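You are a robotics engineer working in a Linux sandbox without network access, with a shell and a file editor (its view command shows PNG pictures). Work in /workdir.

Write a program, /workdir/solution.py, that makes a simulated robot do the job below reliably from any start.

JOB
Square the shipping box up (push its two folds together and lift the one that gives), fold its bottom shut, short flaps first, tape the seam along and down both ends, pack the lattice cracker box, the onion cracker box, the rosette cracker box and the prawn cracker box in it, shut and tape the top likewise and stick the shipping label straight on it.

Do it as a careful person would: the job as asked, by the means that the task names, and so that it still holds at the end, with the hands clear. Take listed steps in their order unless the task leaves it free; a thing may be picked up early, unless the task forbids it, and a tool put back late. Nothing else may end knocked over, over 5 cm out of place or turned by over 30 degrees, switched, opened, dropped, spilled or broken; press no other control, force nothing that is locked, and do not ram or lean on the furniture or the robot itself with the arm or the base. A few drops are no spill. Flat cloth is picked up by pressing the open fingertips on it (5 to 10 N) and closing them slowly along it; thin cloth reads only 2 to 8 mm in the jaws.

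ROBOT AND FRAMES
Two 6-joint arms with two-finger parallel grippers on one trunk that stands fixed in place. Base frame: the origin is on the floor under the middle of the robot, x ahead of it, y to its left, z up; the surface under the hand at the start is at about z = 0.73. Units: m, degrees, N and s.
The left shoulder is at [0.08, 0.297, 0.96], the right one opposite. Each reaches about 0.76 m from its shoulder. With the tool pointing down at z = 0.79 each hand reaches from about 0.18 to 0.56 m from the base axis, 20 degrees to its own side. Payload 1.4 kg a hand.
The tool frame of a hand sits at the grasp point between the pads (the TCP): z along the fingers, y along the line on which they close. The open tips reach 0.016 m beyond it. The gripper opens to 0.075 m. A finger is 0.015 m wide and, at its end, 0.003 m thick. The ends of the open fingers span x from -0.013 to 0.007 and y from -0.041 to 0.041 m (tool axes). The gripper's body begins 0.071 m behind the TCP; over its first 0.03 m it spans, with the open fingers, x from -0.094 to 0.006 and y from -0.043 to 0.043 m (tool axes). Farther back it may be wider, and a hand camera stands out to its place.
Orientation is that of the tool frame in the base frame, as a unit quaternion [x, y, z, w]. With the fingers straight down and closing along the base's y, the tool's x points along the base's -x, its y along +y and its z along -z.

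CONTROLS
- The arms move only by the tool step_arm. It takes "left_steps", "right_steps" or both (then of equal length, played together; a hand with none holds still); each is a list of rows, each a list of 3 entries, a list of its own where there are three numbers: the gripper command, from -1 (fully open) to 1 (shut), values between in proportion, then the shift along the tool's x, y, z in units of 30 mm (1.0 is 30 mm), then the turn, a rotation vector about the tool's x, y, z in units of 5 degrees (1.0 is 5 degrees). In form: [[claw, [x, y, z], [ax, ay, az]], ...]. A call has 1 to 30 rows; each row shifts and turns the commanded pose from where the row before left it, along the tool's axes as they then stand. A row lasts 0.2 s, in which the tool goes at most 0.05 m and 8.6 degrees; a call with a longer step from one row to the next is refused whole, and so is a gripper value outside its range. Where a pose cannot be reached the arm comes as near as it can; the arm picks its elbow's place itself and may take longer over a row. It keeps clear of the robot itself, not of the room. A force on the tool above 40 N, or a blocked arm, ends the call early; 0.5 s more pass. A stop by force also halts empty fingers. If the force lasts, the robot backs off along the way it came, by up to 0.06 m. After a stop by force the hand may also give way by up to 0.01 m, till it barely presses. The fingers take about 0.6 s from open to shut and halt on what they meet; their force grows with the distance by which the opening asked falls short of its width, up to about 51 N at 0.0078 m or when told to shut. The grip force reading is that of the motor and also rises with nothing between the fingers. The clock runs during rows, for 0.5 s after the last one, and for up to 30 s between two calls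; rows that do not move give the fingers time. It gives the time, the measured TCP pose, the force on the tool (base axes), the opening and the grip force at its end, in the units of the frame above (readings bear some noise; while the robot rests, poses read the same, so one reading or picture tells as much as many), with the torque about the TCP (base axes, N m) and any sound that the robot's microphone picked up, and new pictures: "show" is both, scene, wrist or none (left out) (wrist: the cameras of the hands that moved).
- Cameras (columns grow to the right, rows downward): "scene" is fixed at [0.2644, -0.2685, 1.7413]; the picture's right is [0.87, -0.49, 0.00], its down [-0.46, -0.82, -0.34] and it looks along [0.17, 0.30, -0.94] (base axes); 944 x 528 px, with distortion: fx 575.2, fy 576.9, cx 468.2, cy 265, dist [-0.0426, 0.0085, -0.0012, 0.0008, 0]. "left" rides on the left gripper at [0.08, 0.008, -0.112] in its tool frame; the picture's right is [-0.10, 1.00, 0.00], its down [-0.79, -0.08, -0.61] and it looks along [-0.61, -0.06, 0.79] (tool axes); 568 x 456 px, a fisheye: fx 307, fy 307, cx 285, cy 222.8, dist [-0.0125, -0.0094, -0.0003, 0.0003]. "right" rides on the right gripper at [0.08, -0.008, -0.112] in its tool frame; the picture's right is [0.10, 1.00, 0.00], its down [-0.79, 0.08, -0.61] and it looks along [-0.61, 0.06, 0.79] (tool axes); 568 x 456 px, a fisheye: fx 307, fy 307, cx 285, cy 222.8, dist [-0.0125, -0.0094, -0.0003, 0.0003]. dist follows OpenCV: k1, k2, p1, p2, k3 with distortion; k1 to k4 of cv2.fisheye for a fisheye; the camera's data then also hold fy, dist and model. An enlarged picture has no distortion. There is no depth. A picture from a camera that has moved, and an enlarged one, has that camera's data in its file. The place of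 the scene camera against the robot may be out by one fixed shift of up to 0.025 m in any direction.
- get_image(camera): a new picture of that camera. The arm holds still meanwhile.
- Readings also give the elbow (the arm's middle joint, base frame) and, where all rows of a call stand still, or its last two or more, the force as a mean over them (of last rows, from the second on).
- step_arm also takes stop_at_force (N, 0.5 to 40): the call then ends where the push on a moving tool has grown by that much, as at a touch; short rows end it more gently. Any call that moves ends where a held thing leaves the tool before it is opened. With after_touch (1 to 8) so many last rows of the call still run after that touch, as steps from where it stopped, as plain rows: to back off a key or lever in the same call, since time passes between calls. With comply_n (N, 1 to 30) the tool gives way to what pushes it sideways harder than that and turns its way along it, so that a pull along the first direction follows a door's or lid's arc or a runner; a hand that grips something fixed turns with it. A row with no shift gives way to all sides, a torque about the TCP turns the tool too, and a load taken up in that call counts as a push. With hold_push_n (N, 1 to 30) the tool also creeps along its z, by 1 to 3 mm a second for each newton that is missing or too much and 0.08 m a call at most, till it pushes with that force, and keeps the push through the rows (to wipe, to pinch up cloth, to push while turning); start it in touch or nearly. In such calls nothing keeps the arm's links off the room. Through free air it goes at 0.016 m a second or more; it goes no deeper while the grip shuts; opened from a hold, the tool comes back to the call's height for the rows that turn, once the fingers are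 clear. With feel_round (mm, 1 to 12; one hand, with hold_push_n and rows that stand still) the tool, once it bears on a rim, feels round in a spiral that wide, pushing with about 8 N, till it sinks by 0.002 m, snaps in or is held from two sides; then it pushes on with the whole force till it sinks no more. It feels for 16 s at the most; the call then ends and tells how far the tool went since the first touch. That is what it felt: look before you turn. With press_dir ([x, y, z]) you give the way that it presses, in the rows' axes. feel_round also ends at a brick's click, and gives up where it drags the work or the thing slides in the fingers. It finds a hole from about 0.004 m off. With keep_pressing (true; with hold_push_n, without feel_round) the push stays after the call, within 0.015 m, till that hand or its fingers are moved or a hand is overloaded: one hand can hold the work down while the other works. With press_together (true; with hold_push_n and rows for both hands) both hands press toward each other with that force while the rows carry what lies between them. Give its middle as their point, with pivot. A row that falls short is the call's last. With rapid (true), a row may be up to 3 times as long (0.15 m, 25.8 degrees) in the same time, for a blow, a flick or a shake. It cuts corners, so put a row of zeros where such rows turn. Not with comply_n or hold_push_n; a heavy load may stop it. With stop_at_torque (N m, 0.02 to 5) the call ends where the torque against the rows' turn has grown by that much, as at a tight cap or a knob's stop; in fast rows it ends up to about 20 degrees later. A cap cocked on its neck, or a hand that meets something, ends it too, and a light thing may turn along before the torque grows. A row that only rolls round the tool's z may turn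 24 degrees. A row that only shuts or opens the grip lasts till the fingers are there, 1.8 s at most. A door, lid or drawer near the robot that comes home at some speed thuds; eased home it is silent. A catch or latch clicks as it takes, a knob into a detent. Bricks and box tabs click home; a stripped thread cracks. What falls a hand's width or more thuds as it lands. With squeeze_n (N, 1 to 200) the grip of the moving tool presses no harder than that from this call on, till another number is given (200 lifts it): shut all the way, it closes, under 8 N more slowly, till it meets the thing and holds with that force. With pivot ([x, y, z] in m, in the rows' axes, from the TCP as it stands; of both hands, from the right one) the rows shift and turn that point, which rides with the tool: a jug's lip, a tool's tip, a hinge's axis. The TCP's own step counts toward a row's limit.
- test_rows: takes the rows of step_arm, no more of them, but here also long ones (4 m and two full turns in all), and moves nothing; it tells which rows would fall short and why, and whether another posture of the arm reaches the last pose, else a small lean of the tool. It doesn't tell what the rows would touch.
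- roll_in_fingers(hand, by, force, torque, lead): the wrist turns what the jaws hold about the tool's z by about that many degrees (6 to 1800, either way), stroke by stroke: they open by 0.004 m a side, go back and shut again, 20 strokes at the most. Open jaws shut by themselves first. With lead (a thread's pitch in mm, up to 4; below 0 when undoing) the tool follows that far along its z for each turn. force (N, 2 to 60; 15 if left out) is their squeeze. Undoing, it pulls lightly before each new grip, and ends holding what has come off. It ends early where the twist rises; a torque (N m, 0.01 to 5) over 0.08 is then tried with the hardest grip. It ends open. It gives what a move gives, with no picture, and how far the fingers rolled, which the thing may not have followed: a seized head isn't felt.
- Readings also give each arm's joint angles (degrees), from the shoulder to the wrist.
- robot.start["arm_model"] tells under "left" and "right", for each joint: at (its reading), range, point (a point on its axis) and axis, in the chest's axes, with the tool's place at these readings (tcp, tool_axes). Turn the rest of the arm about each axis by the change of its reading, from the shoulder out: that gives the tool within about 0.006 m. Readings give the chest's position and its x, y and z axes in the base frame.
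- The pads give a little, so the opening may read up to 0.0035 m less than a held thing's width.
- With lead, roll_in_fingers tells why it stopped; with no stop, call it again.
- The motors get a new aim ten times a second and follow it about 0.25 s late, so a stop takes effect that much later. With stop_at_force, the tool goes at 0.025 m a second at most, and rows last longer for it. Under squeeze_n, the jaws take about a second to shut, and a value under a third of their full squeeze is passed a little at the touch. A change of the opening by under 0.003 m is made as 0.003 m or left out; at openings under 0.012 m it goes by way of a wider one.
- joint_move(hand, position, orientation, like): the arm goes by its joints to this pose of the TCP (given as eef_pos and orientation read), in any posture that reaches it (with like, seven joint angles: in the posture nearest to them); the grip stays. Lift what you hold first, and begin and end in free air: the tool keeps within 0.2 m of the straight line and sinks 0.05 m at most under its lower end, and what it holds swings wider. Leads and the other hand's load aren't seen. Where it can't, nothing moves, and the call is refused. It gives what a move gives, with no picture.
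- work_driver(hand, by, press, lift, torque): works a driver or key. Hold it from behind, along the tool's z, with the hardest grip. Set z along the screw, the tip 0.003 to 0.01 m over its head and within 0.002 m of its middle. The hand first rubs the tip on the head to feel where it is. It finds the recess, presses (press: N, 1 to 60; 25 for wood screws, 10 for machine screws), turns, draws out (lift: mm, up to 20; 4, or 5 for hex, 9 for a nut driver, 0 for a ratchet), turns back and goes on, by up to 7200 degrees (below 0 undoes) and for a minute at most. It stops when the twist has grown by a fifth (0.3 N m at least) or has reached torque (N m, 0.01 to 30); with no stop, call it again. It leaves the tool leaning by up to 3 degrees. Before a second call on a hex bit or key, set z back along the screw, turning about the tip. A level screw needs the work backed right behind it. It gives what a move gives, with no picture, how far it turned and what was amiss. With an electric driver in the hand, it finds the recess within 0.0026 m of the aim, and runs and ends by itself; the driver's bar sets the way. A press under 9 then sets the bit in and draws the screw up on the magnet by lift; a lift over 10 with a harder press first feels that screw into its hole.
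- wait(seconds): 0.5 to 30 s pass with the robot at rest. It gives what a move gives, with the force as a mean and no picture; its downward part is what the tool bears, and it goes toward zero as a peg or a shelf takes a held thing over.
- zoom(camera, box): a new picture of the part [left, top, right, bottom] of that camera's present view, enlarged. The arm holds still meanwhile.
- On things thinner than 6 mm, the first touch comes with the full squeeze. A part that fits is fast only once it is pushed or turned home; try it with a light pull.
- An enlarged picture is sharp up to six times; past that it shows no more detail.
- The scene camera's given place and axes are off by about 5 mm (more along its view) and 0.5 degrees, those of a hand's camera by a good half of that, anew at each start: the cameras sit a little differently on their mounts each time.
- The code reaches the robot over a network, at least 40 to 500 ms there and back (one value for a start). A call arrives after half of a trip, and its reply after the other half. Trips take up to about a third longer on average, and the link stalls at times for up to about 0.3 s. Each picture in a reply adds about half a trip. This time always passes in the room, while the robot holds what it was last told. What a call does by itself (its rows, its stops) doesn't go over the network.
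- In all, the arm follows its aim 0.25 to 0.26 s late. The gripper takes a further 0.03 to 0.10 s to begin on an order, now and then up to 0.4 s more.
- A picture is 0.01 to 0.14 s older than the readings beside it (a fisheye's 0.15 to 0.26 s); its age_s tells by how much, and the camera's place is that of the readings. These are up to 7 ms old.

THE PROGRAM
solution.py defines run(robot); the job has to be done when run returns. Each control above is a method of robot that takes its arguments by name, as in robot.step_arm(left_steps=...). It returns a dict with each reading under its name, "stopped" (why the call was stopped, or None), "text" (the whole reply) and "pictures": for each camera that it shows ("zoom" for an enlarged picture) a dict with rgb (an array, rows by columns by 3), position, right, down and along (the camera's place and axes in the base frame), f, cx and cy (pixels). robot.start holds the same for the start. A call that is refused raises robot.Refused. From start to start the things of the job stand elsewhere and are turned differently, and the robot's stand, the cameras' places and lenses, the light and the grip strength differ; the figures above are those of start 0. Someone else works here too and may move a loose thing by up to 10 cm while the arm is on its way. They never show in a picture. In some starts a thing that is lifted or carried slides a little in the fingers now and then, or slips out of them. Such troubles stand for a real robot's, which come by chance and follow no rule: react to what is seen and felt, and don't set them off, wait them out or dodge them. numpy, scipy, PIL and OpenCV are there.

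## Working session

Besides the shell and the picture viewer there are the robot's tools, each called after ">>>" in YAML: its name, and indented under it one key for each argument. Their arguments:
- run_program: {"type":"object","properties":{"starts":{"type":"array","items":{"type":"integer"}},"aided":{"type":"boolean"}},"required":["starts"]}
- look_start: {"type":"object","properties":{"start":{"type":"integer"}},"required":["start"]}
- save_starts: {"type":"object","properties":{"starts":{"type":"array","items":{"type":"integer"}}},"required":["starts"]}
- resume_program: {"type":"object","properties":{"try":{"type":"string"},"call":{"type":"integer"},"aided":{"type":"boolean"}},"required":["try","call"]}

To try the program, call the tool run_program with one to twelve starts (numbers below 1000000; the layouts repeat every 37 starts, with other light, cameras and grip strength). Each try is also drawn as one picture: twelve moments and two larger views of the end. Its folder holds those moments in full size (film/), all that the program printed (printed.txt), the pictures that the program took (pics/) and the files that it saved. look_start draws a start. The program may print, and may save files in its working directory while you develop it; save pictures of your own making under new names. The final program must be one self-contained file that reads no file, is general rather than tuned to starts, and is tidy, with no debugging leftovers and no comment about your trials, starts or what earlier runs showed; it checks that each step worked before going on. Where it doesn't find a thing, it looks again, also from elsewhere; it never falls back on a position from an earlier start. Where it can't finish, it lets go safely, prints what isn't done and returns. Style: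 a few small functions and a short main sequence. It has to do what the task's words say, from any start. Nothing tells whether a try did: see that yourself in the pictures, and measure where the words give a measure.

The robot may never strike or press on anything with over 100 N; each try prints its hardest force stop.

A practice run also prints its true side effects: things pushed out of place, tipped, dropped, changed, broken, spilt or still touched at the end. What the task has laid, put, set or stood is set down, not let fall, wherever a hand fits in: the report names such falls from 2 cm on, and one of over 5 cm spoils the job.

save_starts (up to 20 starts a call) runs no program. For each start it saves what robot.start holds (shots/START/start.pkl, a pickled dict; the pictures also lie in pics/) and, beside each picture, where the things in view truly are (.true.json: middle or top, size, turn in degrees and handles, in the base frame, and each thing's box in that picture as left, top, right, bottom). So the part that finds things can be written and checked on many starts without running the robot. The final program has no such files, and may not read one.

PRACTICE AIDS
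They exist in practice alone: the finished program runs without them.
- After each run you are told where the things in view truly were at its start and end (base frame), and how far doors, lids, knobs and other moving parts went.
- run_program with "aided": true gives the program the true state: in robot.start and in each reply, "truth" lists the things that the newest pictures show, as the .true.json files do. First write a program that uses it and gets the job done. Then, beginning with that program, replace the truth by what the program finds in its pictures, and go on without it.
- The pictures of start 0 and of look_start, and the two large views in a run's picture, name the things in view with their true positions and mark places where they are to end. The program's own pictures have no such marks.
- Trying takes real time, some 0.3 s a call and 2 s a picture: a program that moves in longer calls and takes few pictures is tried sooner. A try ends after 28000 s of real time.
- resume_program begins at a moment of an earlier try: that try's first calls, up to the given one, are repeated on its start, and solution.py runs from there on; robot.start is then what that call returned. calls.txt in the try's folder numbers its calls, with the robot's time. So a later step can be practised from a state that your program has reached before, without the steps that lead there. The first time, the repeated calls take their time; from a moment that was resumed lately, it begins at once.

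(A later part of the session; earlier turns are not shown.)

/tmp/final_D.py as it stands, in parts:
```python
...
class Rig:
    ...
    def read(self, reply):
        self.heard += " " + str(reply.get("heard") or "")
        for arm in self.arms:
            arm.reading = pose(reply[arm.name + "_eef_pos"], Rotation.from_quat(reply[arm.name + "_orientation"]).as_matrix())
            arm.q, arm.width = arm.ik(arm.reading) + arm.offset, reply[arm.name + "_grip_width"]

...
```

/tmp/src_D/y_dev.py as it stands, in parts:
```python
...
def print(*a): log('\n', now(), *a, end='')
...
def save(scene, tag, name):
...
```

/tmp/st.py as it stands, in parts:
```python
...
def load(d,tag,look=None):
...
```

View /workdir/runs/156_start347/film.png

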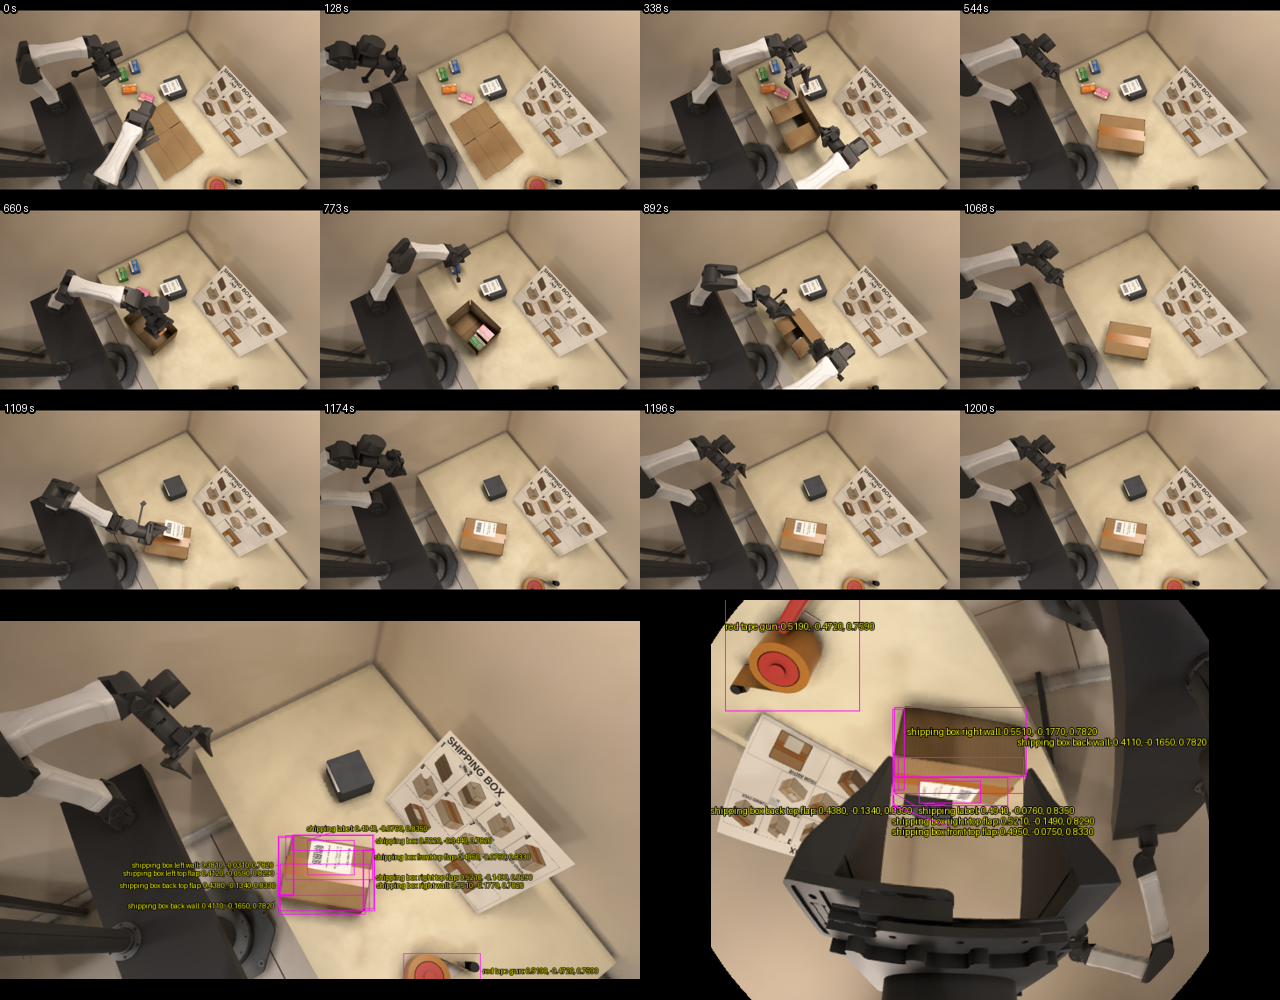

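```bash
cd /workdir && cat runs/156_start341/pics/$(ls runs/156_start341/pics | grep left.json | tail -1); echo; cat > /tmp/ends.py <<'EOF'
import glob,json,cv2,numpy as np,sys
from PIL import Image
T={340:(.412,-.173,139),341:(.53,-.049,-41),342:(.38,-.192,145),343:(.464,-.175,-59),344:(.392,-.166,133),345:(.406,-.179,136),346:(.531,-.032,-38),347:(.522,-.044,-41),348:(.426,-.158,141),349:(.485,-.114,-52)}
def proj(c,P):
    R=np.array([c['right'],c['down'],c['along']]); q=(P-np.array(c['position']))@R.T
    fx=c.get('fx',c.get('f')); fy=c.get('fy',fx); K=np.array([[fx,0,c['cx']],[0,fy,c['cy']],[0,0,1.]]); d=np.array(c['dist'],float)
    if len(d)==4: uv=cv2.fisheye.projectPoints(q.reshape(-1,1,3),np.zeros(3),np.zeros(3),K,d)[0]
    else: uv=cv2.projectPoints(q.reshape(-1,1,3),np.zeros(3),np.zeros(3),K,d)[0]
    return uv.reshape(-1,2),q[:,2]
for s,(x,y,a) in T.items():
    a=np.radians(a); u=np.array([np.cos(a),np.sin(a),0]); v=np.array([-np.sin(a),np.cos(a),0]); C=np.array([x,y,.782])-.082*v
    if u[1]<0: u=-u
    fs=sorted(glob.glob(f'runs/156_start{s}/pics/*.json'),key=lambda f:int(f.split('/')[-1].split('_')[0]))
    fs=[f for f in fs if 'true' not in f]
    for sg in (1,-1):
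        W=C+sg*.112*u; out=[]
        for f in fs[-130:]:
            c=json.load(open(f))
            if 'dist' not in c: continue
            d=np.array(c['position'])-W; r=np.linalg.norm(d); uv,z=proj(c,W[None])
            w,h=(944,528) if 'scene' in f else (568,456)
            if z[0]>0 and 20<uv[0,0]<w-20 and 20<uv[0,1]<h-20 and sg*d@u/r>0.1: out.append((round(sg*d@u/r,2),round(r,2),f.split('/')[-1][:-5]))
        print(s,'L' if sg>0 else 'R',fs[-1].split('/')[-1],sorted(out)[::-1][:6])
EOF
python3 /tmp/ends.py; sed -n 1,105p src/h_tape.py
```

```text
{"position": [0.1409, 0.3012, 1.1185], "right": [0.1747, 0.9819, 0.073], "down": [0.167, -0.1026, 0.9806], "along": [0.9704, -0.1592, -0.1819], "f": 307.0, "cx": 285.0, "cy": 222.8, "fy": 307.0, "dist": [-0.0125, -0.0094, -0.0003, 0.0003], "model": "fisheye", "age_s": 0.165}
340 L 855_right.json [(np.float64(0.83), np.float64(0.35), '507_left'), (np.float64(0.76), np.float64(0.53), '837_left'), (np.float64(0.76), np.float64(0.53), '835_left'), (np.float64(0.74), np.float64(0.53), '577_left'), (np.float64(0.74), np.float64(0.53), '574_left'), (np.float64(0.74), np.float64(0.5), '854_left')]
340 R 855_right.json [(np.float64(0.28), np.float64(0.29), '644_right'), (np.float64(0.14), np.float64(0.57), '817_right'), (np.float64(0.13), np.float64(0.58), '824_right')]
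341 L 865_left.json [(np.float64(0.97), np.float64(0.21), '502_left'), (np.float64(0.76), np.float64(0.54), '865_left'), (np.float64(0.76), np.float64(0.54), '863_left'), (np.float64(0.76), np.float64(0.54), '859_left'), (np.float64(0.75), np.float64(0.49), '472_left'), (np.float64(0.75), np.float64(0.48), '801_left')]
341 R 865_left.json [(np.float64(0.35), np.float64(0.56), '851_right'), (np.float64(0.35), np.float64(0.56), '844_right'), (np.float64(0.18), np.float64(0.26), '674_right')]
342 L 872_left.json [(np.float64(0.74), np.float64(0.12), '657_left'), (np.float64(0.69), np.float64(0.53), '872_left'), (np.float64(0.69), np.float64(0.53), '870_left'), (np.float64(0.6), np.float64(0.55), '598_left'), (np.float64(0.6), np.float64(0.55), '586_left'), (np.float64(0.6), np.float64(0.55), '583_left')]
342 R 872_left.json [(np.float64(0.24), np.float64(0.24), '650_right')]
343 L 887_left.json [(np.float64(0.97), np.float64(0.34), '512_left'), (np.float64(0.84), np.float64(0.54), '629_left'), (np.float64(0.83), np.float64(0.56), '507_left'), (np.float64(0.83), np.float64(0.56), '494_left'), (np.float64(0.83), np.float64(0.56), '490_left'), (np.float64(0.83), np.float64(0.55), '617_left')]
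343 R 887_left.json [(np.float64(0.58), np.float64(0.44), '868_right'), (np.float64(0.57), np.float64(0.44), '874_right'), (np.float64(0.24), np.float64(0.33), '882_right'), (np.float64(0.23), np.float64(0.41), '491_right'), (np.float64(0.18), np.float64(0.48), '844_right'), (np.float64(0.18), np.float64(0.48), '840_right')]
344 L 824_left.json [(np.float64(0.81), np.float64(0.33), '494_left'), (np.float64(0.78), np.float64(0.49), '377_left'), (np.float64(0.78), np.float64(0.48), '579_left'), (np.float64(0.78), np.float64(0.46), '759_left'), (np.float64(0.78), np.float64(0.46), '754_left'), (np.float64(0.77), np.float64(0.53), '824_left')]
344 R 824_left.json [(np.float64(0.45), np.float64(0.55), '803_right'), (np.float64(0.44), np.float64(0.55), '810_right'), (np.float64(0.33), np.float64(0.24), '631_right')]
345 L 933_left.json [(np.float64(1.0), np.float64(0.27), '623_left'), (np.float64(0.96), np.float64(0.26), '615_left'), (np.float64(0.91), np.float64(0.29), '631_left'), (np.float64(0.76), np.float64(0.53), '933_left'), (np.float64(0.76), np.float64(0.53), '931_left'), (np.float64(0.76), np.float64(0.53), '927_left')]
345 R 933_left.json [(np.float64(0.31), np.float64(0.53), '912_right'), (np.float64(0.3), np.float64(0.53), '919_right'), (np.float64(0.25), np.float64(0.36), '928_right'), (np.float64(0.25), np.float64(0.25), '743_right')]
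346 L 869_left.json [(np.float64(0.75), np.float64(0.54), '869_left'), (np.float64(0.75), np.float64(0.54), '867_left'), (np.float64(0.74), np.float64(0.48), '599_left'), (np.float64(0.74), np.float64(0.48), '595_left'), (np.float64(0.74), np.float64(0.25), '481_left'), (np.float64(0.72), np.float64(0.49), '613_left')]
346 R 869_left.json [(np.float64(0.3), np.float64(0.62), '856_right'), (np.float64(0.3), np.float64(0.61), '838_right'), (np.float64(0.29), np.float64(0.62), '845_right'), (np.float64(0.29), np.float64(0.61), '849_right'), (np.float64(0.13), np.float64(0.27), '665_right')]
347 L 854_right.json [(np.float64(0.76), np.float64(0.53), '836_left'), (np.float64(0.76), np.float64(0.53), '834_left'), (np.float64(0.74), np.float64(0.53), '590_left'), (np.float64(0.74), np.float64(0.51), '577_left'), (np.float64(0.74), np.float64(0.51), '573_left'), (np.float64(0.74), np.float64(0.51), '461_left')]
347 R 854_right.json [(np.float64(0.33), np.float64(0.53), '823_right'), (np.float64(0.33), np.float64(0.53), '816_right'), (np.float64(0.25), np.float64(0.24), '642_right'), (np.float64(0.19), np.float64(0.42), '831_right')]
348 L 806_left.json [(np.float64(0.75), np.float64(0.52), '806_left'), (np.float64(0.75), np.float64(0.52), '804_left'), (np.float64(0.75), np.float64(0.52), '800_left'), (np.float64(0.73), np.float64(0.47), '740_left'), (np.float64(0.73), np.float64(0.47), '735_left'), (np.float64(0.72), np.float64(0.52), '559_left')]
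348 R 806_left.json [(np.float64(0.25), np.float64(0.53), '785_right'), (np.float64(0.23), np.float64(0.53), '792_right'), (np.float64(0.22), np.float64(0.26), '403_right'), (np.float64(0.2), np.float64(0.27), '613_right')]
349 L 846_left.json [(np.float64(0.92), np.float64(0.36), '484_left'), (np.float64(0.81), np.float64(0.55), '609_left'), (np.float64(0.81), np.float64(0.55), '597_left'), (np.float64(0.81), np.float64(0.55), '593_left'), (np.float64(0.79), np.float64(0.54), '479_left'), (np.float64(0.79), np.float64(0.54), '466_left')]
349 R 846_left.json [(np.float64(0.37), np.float64(0.46), '827_right'), (np.float64(0.36), np.float64(0.47), '833_right'), (np.float64(0.33), np.float64(0.3), '841_right'), (np.float64(0.14), np.float64(0.53), '805_right'), (np.float64(0.14), np.float64(0.53), '801_right'), (np.float64(0.14), np.float64(0.53), '792_right')]


# ---------------------------------------------------------------- taping

class Strip:
    """One strip of tape, rolled up the right end, along the seam and down the left end.

    x and z are where the roller is, with heights counted from the lid as the roller feels it, and y is where it finds the seam.
    """

    def __init__(self, box):
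        self.box, self.rig, self.B, (self.left, self.right) = box, box.rig, box.T, box.rig.arms
        lean = np.clip(difference(TAPING_GRIP, self.right.grip)[1], -3, 3)
        self.grip = pose(ROLLER, spin(1, lean)) @ pose(-ROLLER) @ self.right.grip
        self.x = self.y = self.z = 0.

    def roll(self, x, z, tilt, push=(0, 0, 0), y=0., learn=0.5, speed=0.015, lid=None):
        """Moves the roller, and the left hand if it has a goal on the lid."""
        goals = {self.right: (rolling(x, z, tilt, self.y + y) @ self.grip, np.array(push)), **({self.left: lid} if lid else {})}
        self.rig.go(goals, self.B, learn, touching=[arm for arm in goals if goals[arm][1].any()], speed=speed)
        self.x, _, self.z = place(inverse(self.B) @ self.right.pose, self.right.tip) - LID * Z

    def hover(self, x, z, tilt, y=0.):
        self.rig.settle({self.right: rolling(x, z, tilt, self.y + y) @ self.grip}, self.B, 4, 0.004, 0.7, 0.015)

    def lay(self, way, push, lid=None):
        """Rolls along a way until the tape is heard to run; if it is not, the roller presses harder and tries either side of the seam."""
        self.rig.heard = ""
        for y, harder in ((0, 1), (0, 1.4), (0.011, 1.4), (-0.011, 1.4), (0.02, 1.4), (-0.02, 1.4), (0, 1.9)):
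            for x, z, tilt in way + way[-1:] * (1 + (y != 0)):
                self.roll(x, z, tilt, harder * push, y, lid=lid)
                if "rip" in self.rig.heard:
                    self.y += 0.8 * y
                    return
        raise Trouble("the tape does not run")

    def up_right_end(self):
        self.hover(0.085, 0.025, LEAD, -0.055)
        self.roll(0.085, 0.008, LEAD, -4 * Z, -0.055, speed=0.006)
        self.B = raised(self.B, self.z - 0.012)
        self.roll(0.1, 0.03, LEAD, y=-0.04)
        self.hover(0.14, 0.02, LEAD)
        self.hover(0.14, -0.048, LEAD)
        self.lay([(0.122, -0.054, LEAD), (0.122, -0.04, LEAD)], -4.5 * X)
        self.roll(0.122, -0.027, LEAD, -4.5 * X)
        if self.z < -0.02:
            self.lay([(0.122, -0.008, LEAD)], -4.5 * X)
        edge = self.x
        self.roll(edge + 0.016, -0.01, LEAD)
        self.roll(edge + 0.016, 0.024, LEAD)
        self.hover(edge - 0.021, 0.022, LEAD)
        self.lay([(edge - 0.021, 0.012, 0), (edge - 0.038, 0.012, 0)], -7 * Z)

    def along_seam(self):
        """The left hand gives up the seam once the tape holds it, and then keeps the box from sliding."""
        box, rig, left = self.box, self.rig, self.left
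        for x in (0.06, 0.037, 0.012):
            self.lay([(x, 0.012, 0)], -7 * Z)
        lift_off(box, left, (-0.04, 0.08, 0.06))
        box.scene.transit(left, box.T @ backed(on_lid(0.04), 0.03), 0)
        for x, tilt in ((-0.015, 15), (-0.045, 32), (-0.075, 48)):
            self.lay([(x, 0.012, tilt)], -7 * Z)
        rig.settle({left: on_lid(0.025)}, box.T)
        rig.go({left: (on_lid(0.002), -14 * Z)}, box.T, 0.5, touching=[left], speed=0.008)
        self.roll(-0.09, 0.012, 50, -6 * Z)
        self.B = raised(self.B, self.z - 0.012)
        for x in np.arange(-0.1, -0.16, -0.01):
            self.roll(x, 0.012, 50, -6 * Z, learn=0.2)
            if self.z < 0.004:
                break
        self.hover(self.x - 0.008, -0.012, 50)

    def down_left_end(self):
        """Ends by tipping the gun until its blade parts the tape."""
        lid = (on_lid(0.002), -14 * Z - 3 * X)
        self.roll(self.x + 0.012, -0.012, 50, 4.5 * X, lid=lid)
        if self.z > -0.02:
            self.lay([(self.x, -0.031, 50)], 4.5 * X, lid)
        self.rig.heard = ""
        for z in (-0.047, -0.056):
            if "rip" not in self.rig.heard:
                self.roll(self.x, z, 50, 4.5 * X, lid=lid)
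        for tilt in (42, 33, 25):
            if "snap" not in self.rig.heard.split("rip")[-1]:
                self.roll(self.x, -0.05, tilt, 4 * X)
        self.roll(self.x - 0.035, -0.05, 35, lid=(on_lid(0.002), -8 * Z))


def take_gun(box):
    """Takes the gun up and brings it over the box; one that sits badly in the hand is set down and taken anew."""
    scene, right = box.scene, box.rig.right
    for _ in range(8):
        if readiness(scene, "gun")[1] < 3:
            check(not gun_astray(scene), "the tape gun cannot be fetched while the left hand holds the seam")
            clear_away(scene, "gun")
        elif take(scene, right, "gun", GUN_GRIP):
            regard_gun(scene)
            scene.transit(right, box.T @ rolling(0.1, 0.06, LEAD, -0.05) @ TAPING_GRIP, speed=0.025)
            if still_held(scene, right, "gun"):
                if regard_gun(scene) and apart(right.grip, TAPING_GRIP) < 0.035:
                    return
                put(scene, right, "gun", scene.aside["gun"])
    raise Trouble("the tape gun could not be taken up")
```

```bash
cd /workdir && cat > /tmp/ends2.py <<'EOF'
exec(open('/tmp/ends.py').read().split('for s,(x,y,a)')[0])
pick={340:('837_left','817_right'),341:('865_left','851_right'),342:('872_left',None),343:(None,'874_right'),344:('824_left','810_right'),345:('933_left','919_right'),346:('869_left','856_right'),347:('836_left','823_right'),348:('806_left','792_right'),349:(None,'833_right')}
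tiles=[]
for s,(x,y,a) in T.items():
    a=np.radians(a); u=np.array([np.cos(a),np.sin(a),0]); v=np.array([-np.sin(a),np.cos(a),0]); C=np.array([x,y,.782])-.082*v
    if u[1]<0: u=-u
    fs=sorted(glob.glob(f'runs/156_start{s}/pics/*.json'),key=lambda f:int(f.split('/')[-1].split('_')[0]))
    for sg,n in zip((1,-1),pick[s]):
        if n is None:
            side='left' if sg>0 else 'scene'
            n=[f for f in fs if side in f][-1].split('/')[-1][:-5]
        f=f'runs/156_start{s}/pics/{n}'; c=json.load(open(f+'.json')); im=np.array(Image.open(f+'.png').convert('RGB'))
        uv,_=proj(c,(C+sg*.1*u+[0,0,.01])[None]); r=62
        t=cv2.getRectSubPix(im,(2*r,2*r),tuple(float(k) for k in uv[0])); t=cv2.resize(t,(300,300),interpolation=cv2.INTER_CUBIC)
        t=(255*(t/255.)**0.75).astype(np.uint8)
        cv2.putText(t,f'{s} {"L" if sg>0 else "R"} {n}',(4,16),0,0.5,(255,255,0),1); tiles.append(t)
L,R=tiles[0::2],tiles[1::2]
o=np.vstack([np.hstack(L[:5]),np.hstack(R[:5]),np.hstack(L[5:]),np.hstack(R[5:])]); Image.fromarray(o).save('pics/ends.png')
EOF
python3 /tmp/ends2.py
```

```text
(no output)
```

View /workdir/pics/ends.png

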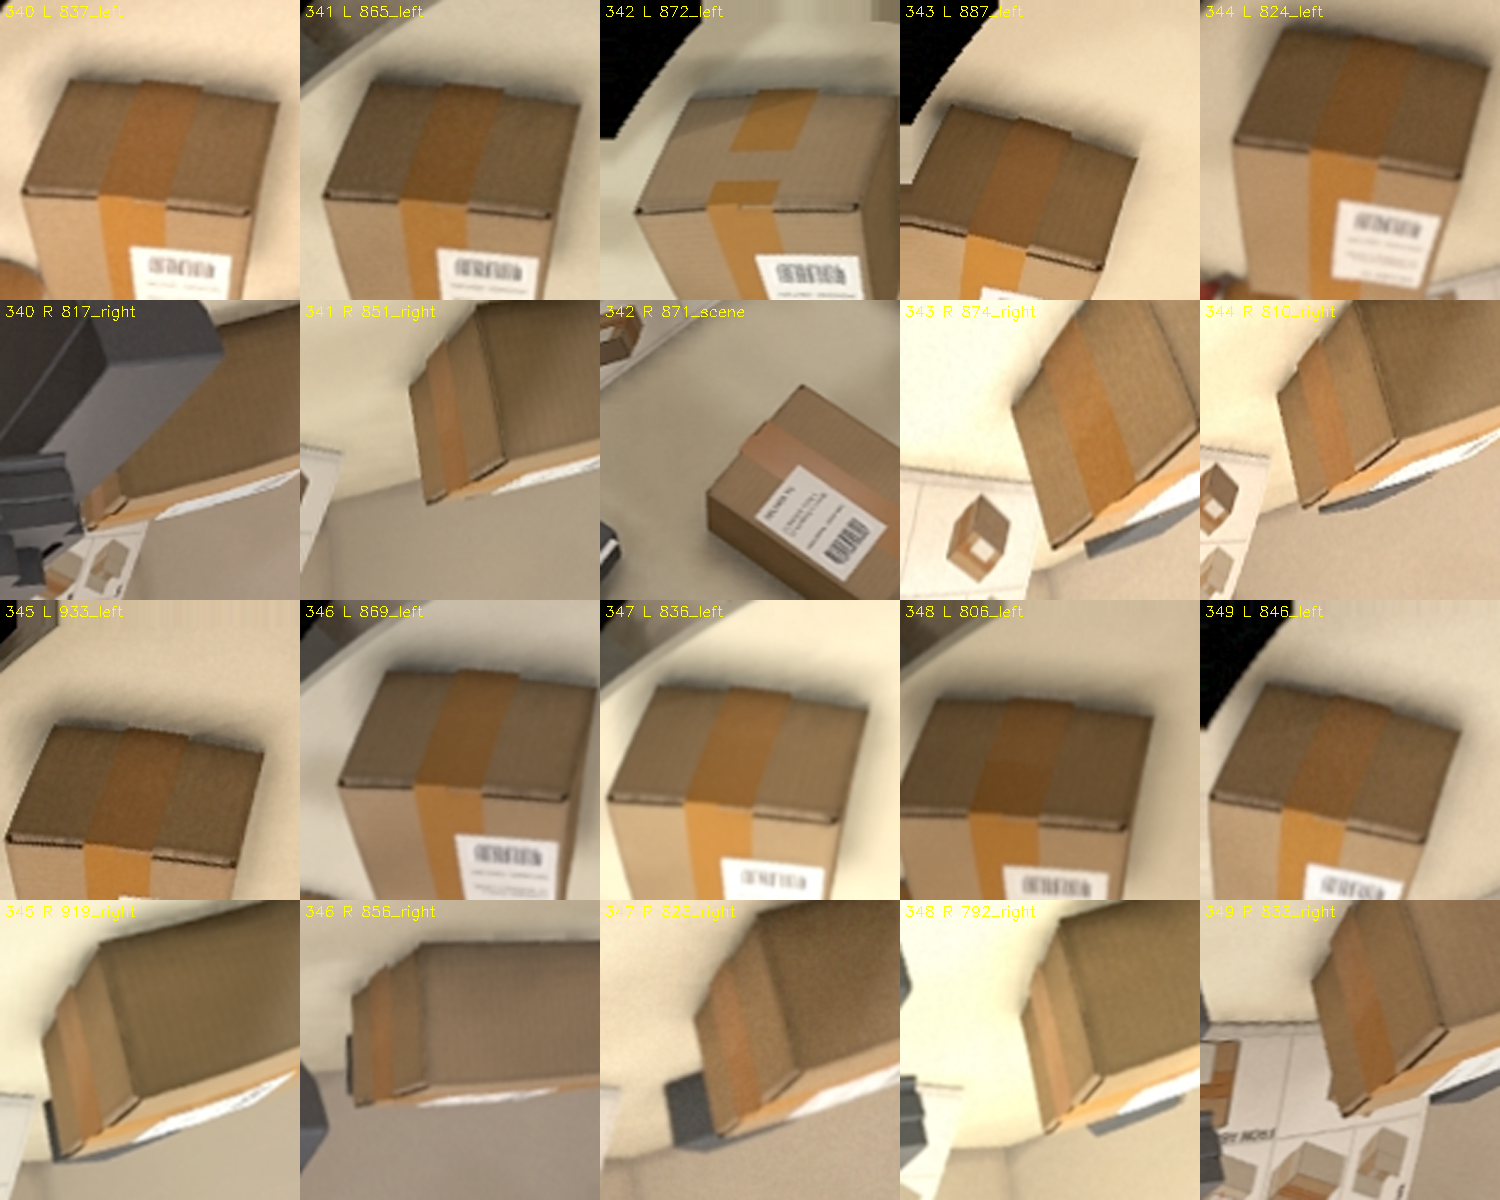

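```bash
cd /workdir && cat > /tmp/ends3.py <<'EOF'
exec(open('/tmp/ends.py').read().split('for s,(x,y,a)')[0])
def frame(s):
    x,y,a=T[s]; a=np.radians(a); u=np.array([np.cos(a),np.sin(a),0]); v=np.array([-np.sin(a),np.cos(a),0]); C=np.array([x,y,.782])-.082*v
    return C,(u if u[1]>0 else -u)
def files(s,k): return sorted(glob.glob(f'runs/156_start{s}/pics/*_{k}.png'),key=lambda f:int(f.split('/')[-1].split('_')[0]))
tiles=[]
for s in T:
    best=None
    for f in files(s,'scene')[::-1]:
        im=np.array(Image.open(f).convert('RGB')); h=cv2.cvtColor(im,cv2.COLOR_RGB2HSV).astype(int)
        m=[(h[...,0]>lo)&(h[...,0]<hi)&(h[...,1]>70)&(h[...,2]>50) for lo,hi in ((40,80),(100,125),(155,175))]
        if min(k.sum() for k in m)>60:
            ys,xs=np.nonzero(m[0]|m[1]); best=(f,im,float(np.median(xs)),float(np.median(ys))); break
    f,im,x,y=best
    t=cv2.resize(cv2.getRectSubPix(im,(200,200),(x,y)),(300,300),interpolation=cv2.INTER_CUBIC); t=(255*(t/255.)**0.75).astype(np.uint8)
    cv2.putText(t,f'{s} {f.split("/")[-1][:-4]}',(4,16),0,0.5,(255,255,0),1); tiles.append(t)
Image.fromarray(np.vstack([np.hstack(tiles[:5]),np.hstack(tiles[5:])])).save('pics/packed.png')
# tail length in 342 from the wall's four corners in the crop
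H=cv2.getPerspectiveTransform(np.float32([[637,211],[860,206],[868,95],[692,98]]),np.float32([[0,0],[164,0],[164,104],[0,104]]))
print(cv2.perspectiveTransform(np.float32([[[745,181],[760,151],[742,207]]]),H))
tiles=[]
for s in (342,340):
    C,u=frame(s)
    for f in files(s,'right')[-10:]:
        t=cv2.resize(np.array(Image.open(f).convert('RGB')),(340,273)); cv2.putText(t,f'{s} {f.split("/")[-1][:-4]}',(4,16),0,0.5,(255,255,0),1); tiles.append(t)
Image.fromarray(np.vstack([np.hstack(tiles[i:i+5]) for i in range(0,20,5)])).save('pics/rights.png')
EOF
python3 /tmp/ends3.py
```

```text
[[[72.81348   21.473696 ]
  [77.72687   47.37662  ]
  [76.423225   1.2189585]]]
```

View /workdir/pics/packed.png

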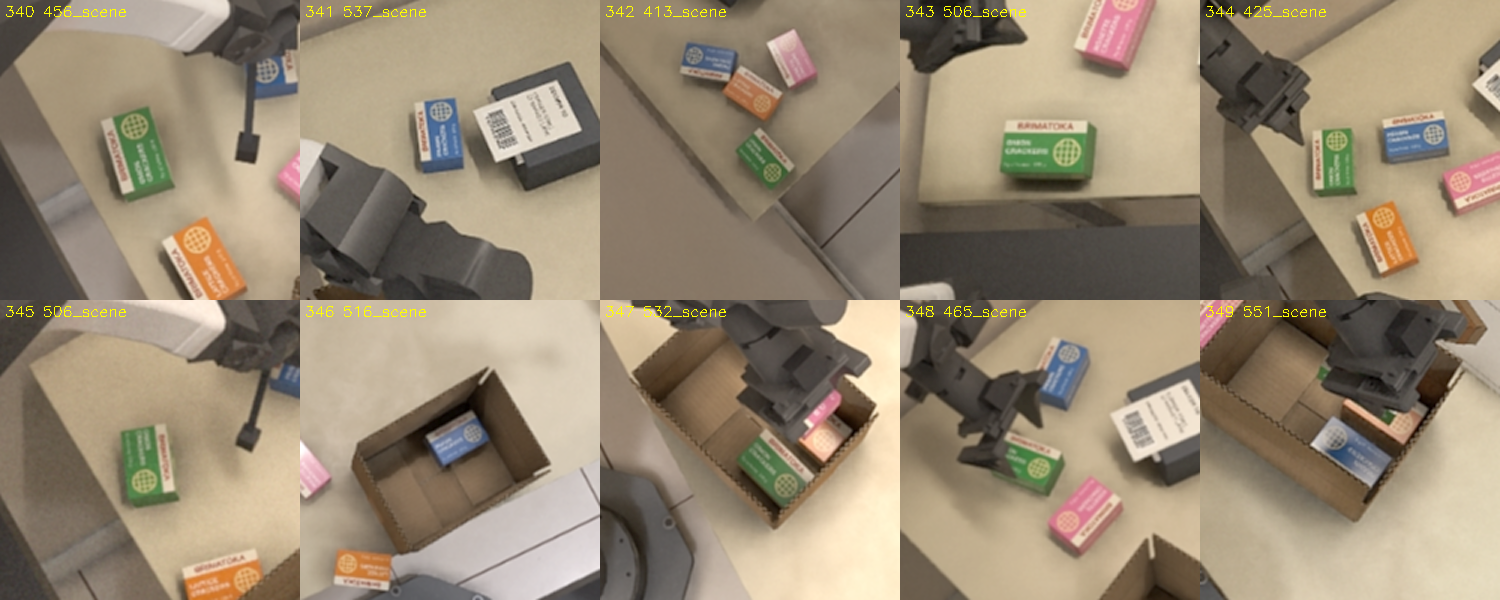

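View /workdir/pics/rights.png

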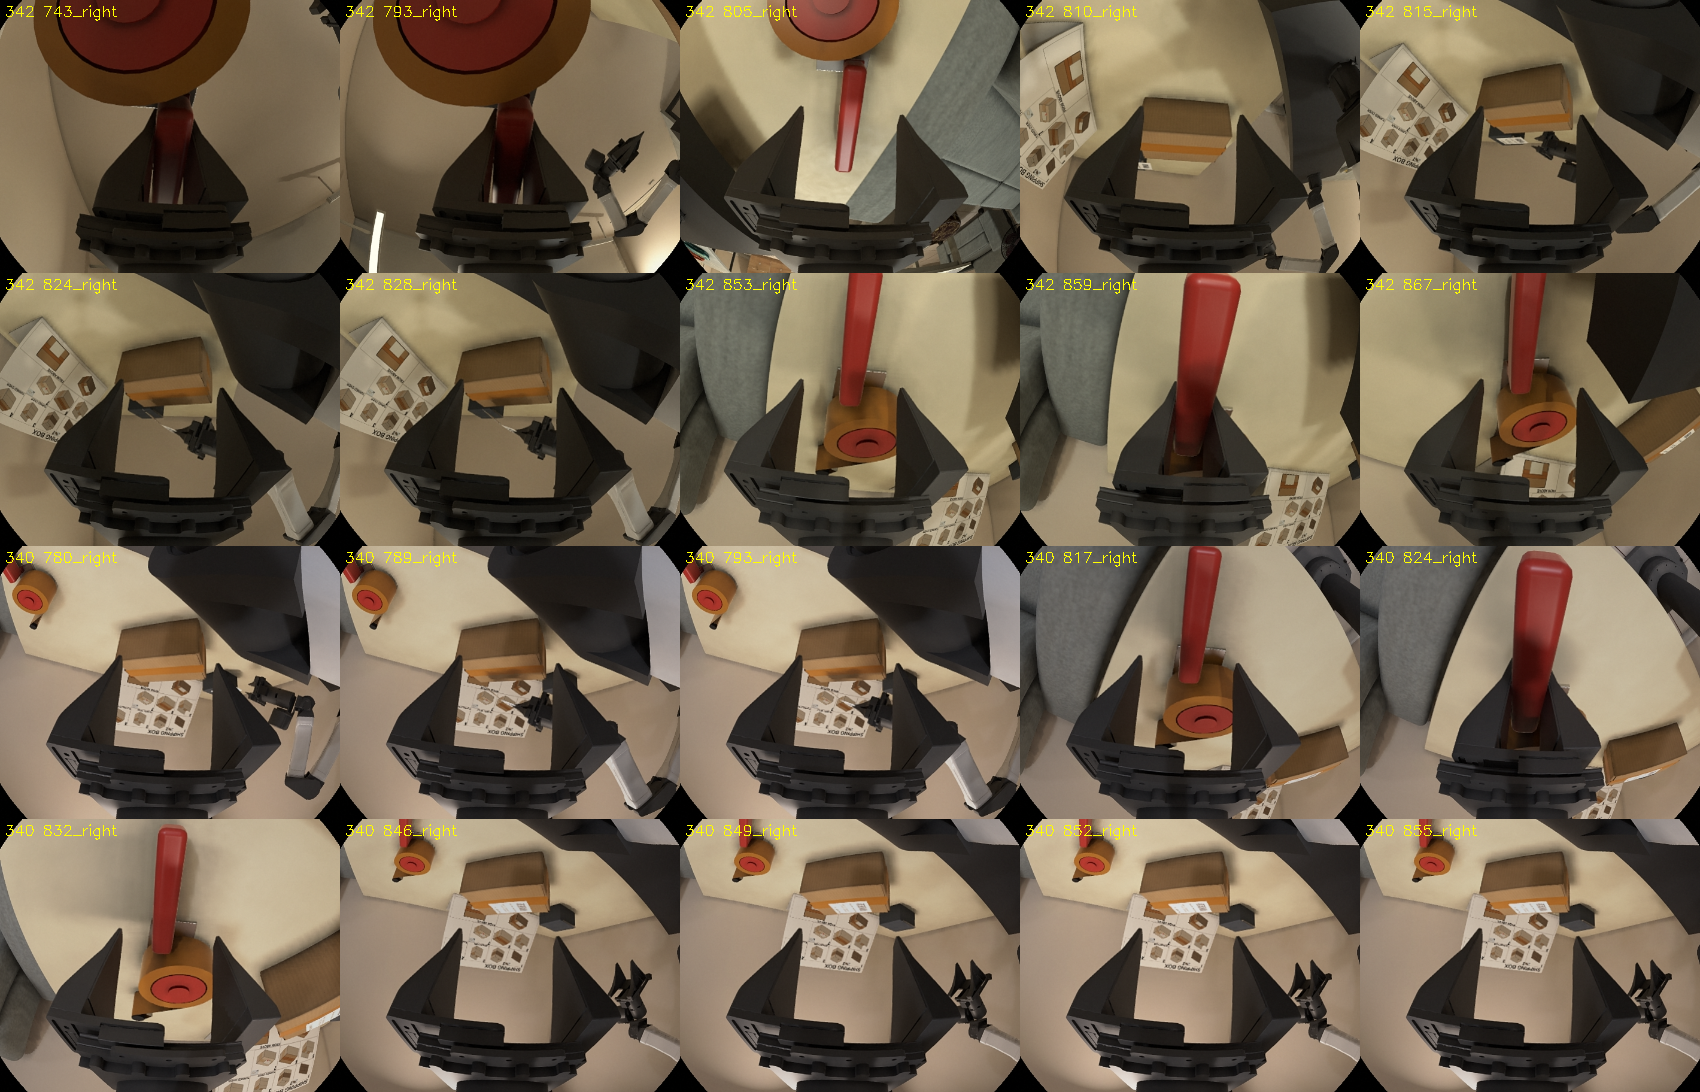

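```bash
cd /workdir && cat > /tmp/ends4.py <<'EOF'
exec(open('/tmp/ends.py').read().split('for s,(x,y,a)')[0])
def files(s,k): return sorted(glob.glob(f'runs/156_start{s}/pics/*_{k}.png'),key=lambda f:int(f.split('/')[-1].split('_')[0]))
def tile(f,x,y,r,n=300):
    im=np.array(Image.open(f).convert('RGB'))
    t=cv2.resize(cv2.getRectSubPix(im,(2*r,2*r),(float(x),float(y))),(n,n),interpolation=cv2.INTER_CUBIC); t=(255*(t/255.)**0.7).astype(np.uint8)
    cv2.putText(t,f.split('start')[1][:3]+' '+f.split("/")[-1][:-4],(4,16),0,0.5,(255,255,0),1); return t
rows=[[],[]]
for s in T:
    found=[]
    for f in files(s,'scene')[::-1]:
        h=cv2.cvtColor(np.array(Image.open(f).convert('RGB')),cv2.COLOR_RGB2HSV).astype(int)
        m=np.any([(h[...,0]>lo)&(h[...,0]<hi)&(h[...,1]>70)&(h[...,2]>50) for lo,hi in ((40,80),(100,125),(155,170))],0)
        m=cv2.erode(m.astype(np.uint8),np.ones((3,3),np.uint8))
        if m.sum()>30:
            ys,xs=np.nonzero(m); found.append((f,np.median(xs),np.median(ys)))
            if len(found)==5: break
    rows[0].append(tile(*found[0],100)); rows[1].append(tile(*found[min(3,len(found)-1)],100))
ex=[tile('runs/156_start340/pics/824_right.png',450,340,60),tile('runs/156_start340/pics/817_right.png',450,360,60),tile('runs/156_start340/pics/832_right.png',470,300,70),tile('runs/156_start342/pics/867_right.png',470,280,90),tile(files(342,'scene')[-1],490,200,70)]
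Image.fromarray(np.vstack([np.hstack(rows[0][:5]),np.hstack(rows[1][:5]),np.hstack(rows[0][5:]),np.hstack(rows[1][5:]),np.hstack(ex)])).save('pics/packed.png')
EOF
python3 /tmp/ends4.py; grep -n "^def pack" -A40 src/j_pack.py | tail -60
```

```text
8:def packing_station(box):
9-    left, right = box.rig.arms
10-    goals = [(right, flap_grip(-1)), (right, raised(flap_grip(-1), 0.03)), (left, in_box(0.045, 0, 0.178))]
11-    goals += [(left, in_box(0.058, 0.045 * side, z, 9 * side)) for side in (1, -1) for z in (-0.027, 0.08)]
12-    return Station(box.scene, UPRIGHT, (0.44, -0.02, -80), range(-14, 36, 7), goals)
13-
14-
15-def when_packing(box, but=LOOSE):
16-    """The scene as it will be with the box standing ready for the cracker boxes."""
17-    scene = copy.copy(box.scene)
18-    scene.at = dict(scene.at)
19-    Box(scene, packing_station(box).best(but)[0], 90)
20-    return scene
21-
22-
23-def stranded(scene):
24-    """The cracker boxes that are left when the left hand has taken all that it can, one after the other."""
25-    for name in CRACKERS * 3:
26-        if name in scene.at and handiness(scene, name, [scene.rig.left]) > 2:
27-            del scene.at[name]
28-    return [name for name in CRACKERS if name in scene.at]
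29-
30-
31-def stow(box, name, side, z):
32-    """Lets the cracker box in the left hand down along a long wall at the right end; returns whether it got there."""
33-    scene, rig, left = box.scene, box.rig, box.rig.left
34-
35-    def go(x, y, height, lean=0, tries=1, **options):
36-        rig.settle({left: in_box(x, side * y, height, side * lean)}, box.T, tries, **options)
37-
38-    for _ in range(3):
39-        scene.transit(left, box.T @ in_box(0.045, 0, 0.178), speed=0.025)
40-        if not still_held(scene, left, name):
41-            return False
42-        if box.look(0.015, 1, 3) < 0.02:
43-            break
44-    go(0.045, 0, 0.135, tries=2)
45-    go(0.058, 0, 0.13, tries=2, tolerance=0.003)
46-    go(0.058, 0.02, z + 0.075, 8, learn=0.3)
47-    go(0.058, 0.046, z + 0.05, 10, 2, slack=0.025)
48-    go(0.058, 0.044, z + 0.012, 8, 2, slack=0.025)
--
56:def pack(box):
57-    scene, left = box.scene, box.rig.left
58-    for _ in range(20):
59-        waiting = [name for name in CRACKERS if name not in box.packed]
60-        if not waiting:
61-            scene.watch(left, box.T)
62-            return box.look(0.015, 1, 3)
63-        grip, score, name = max(((*readiness(scene, name), name) for name in waiting), key=lambda choice: choice[1])
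64-        if score < 1:
65-            clear_away(scene, max(waiting, key=lambda name: handiness(scene, name, box.rig.arms) - scene.misses[name]))
66-        elif take(scene, left, name, grip) and stow(box, name, *SLOTS[len(box.packed)]):
67-            box.packed.append(name)
68-    raise Trouble("the %s cracker box could not be packed" % waiting[0])
```

View /workdir/pics/packed.png

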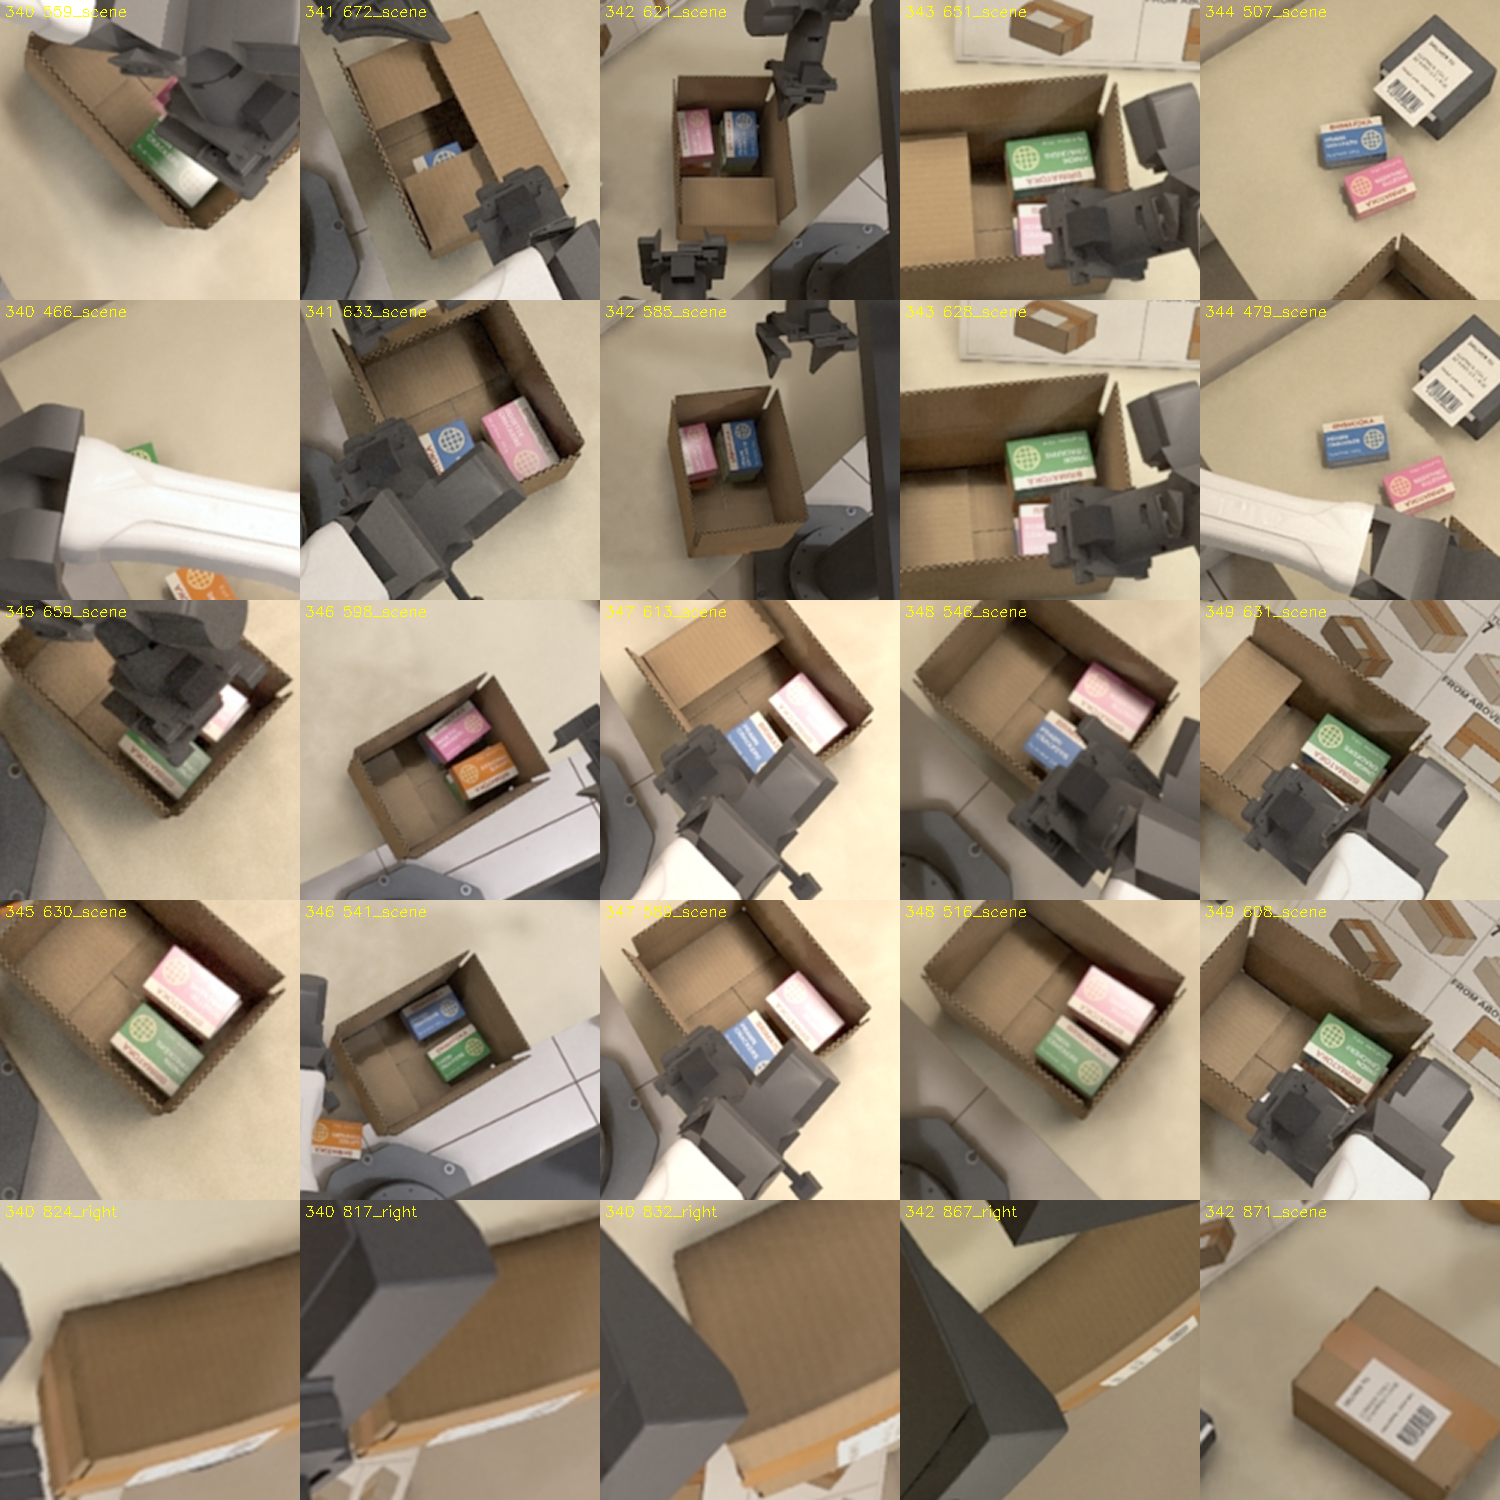

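```bash
cd /workdir && cmp solution.py runs/156_start344/solution.py && echo "identical to the tested file"; grep -c '^def run' solution.py; grep -nE '^(import|from) ' solution.py; grep -nE 'open\(|pickle|truth|imwrite|\.save\(|np\.load|print\(|TODO|debug|trial' solution.py
```

```text
identical to the tested file
1
6:import copy
7:import itertools
9:import cv2
10:import numpy as np
11:from scipy.optimize import least_squares
12:from scipy.spatial.transform import Rotation
34:        print("Trouble in %s: %s" % (action.__name__, trouble))
477:            print("A move was refused:", refusal)
2546:        print("Not done:", ", ".join(step.__name__.replace("_", " ") for step in undone))
```

View /workdir/runs/156_start344/film.png

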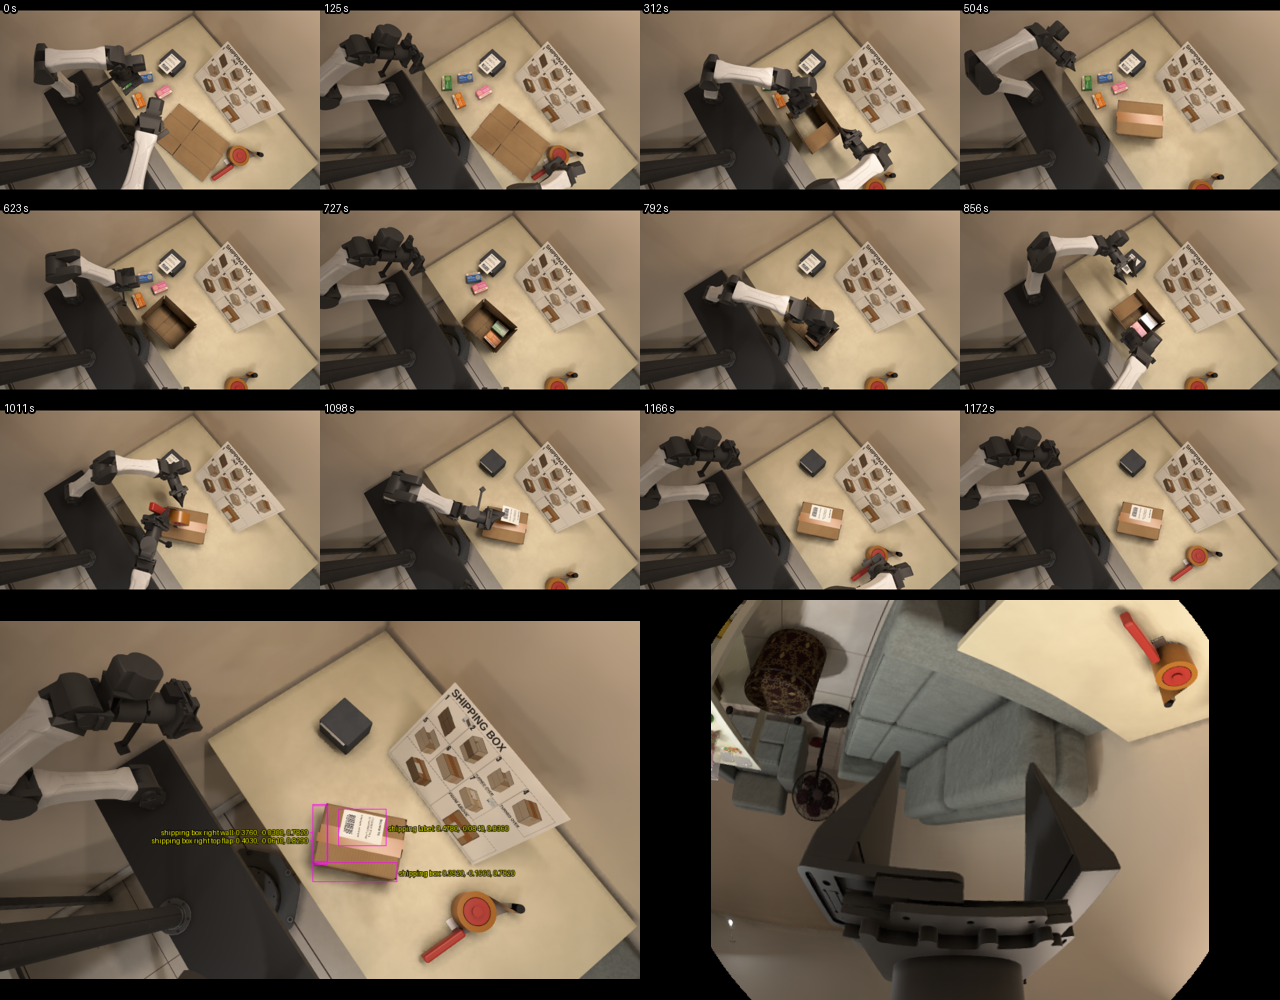

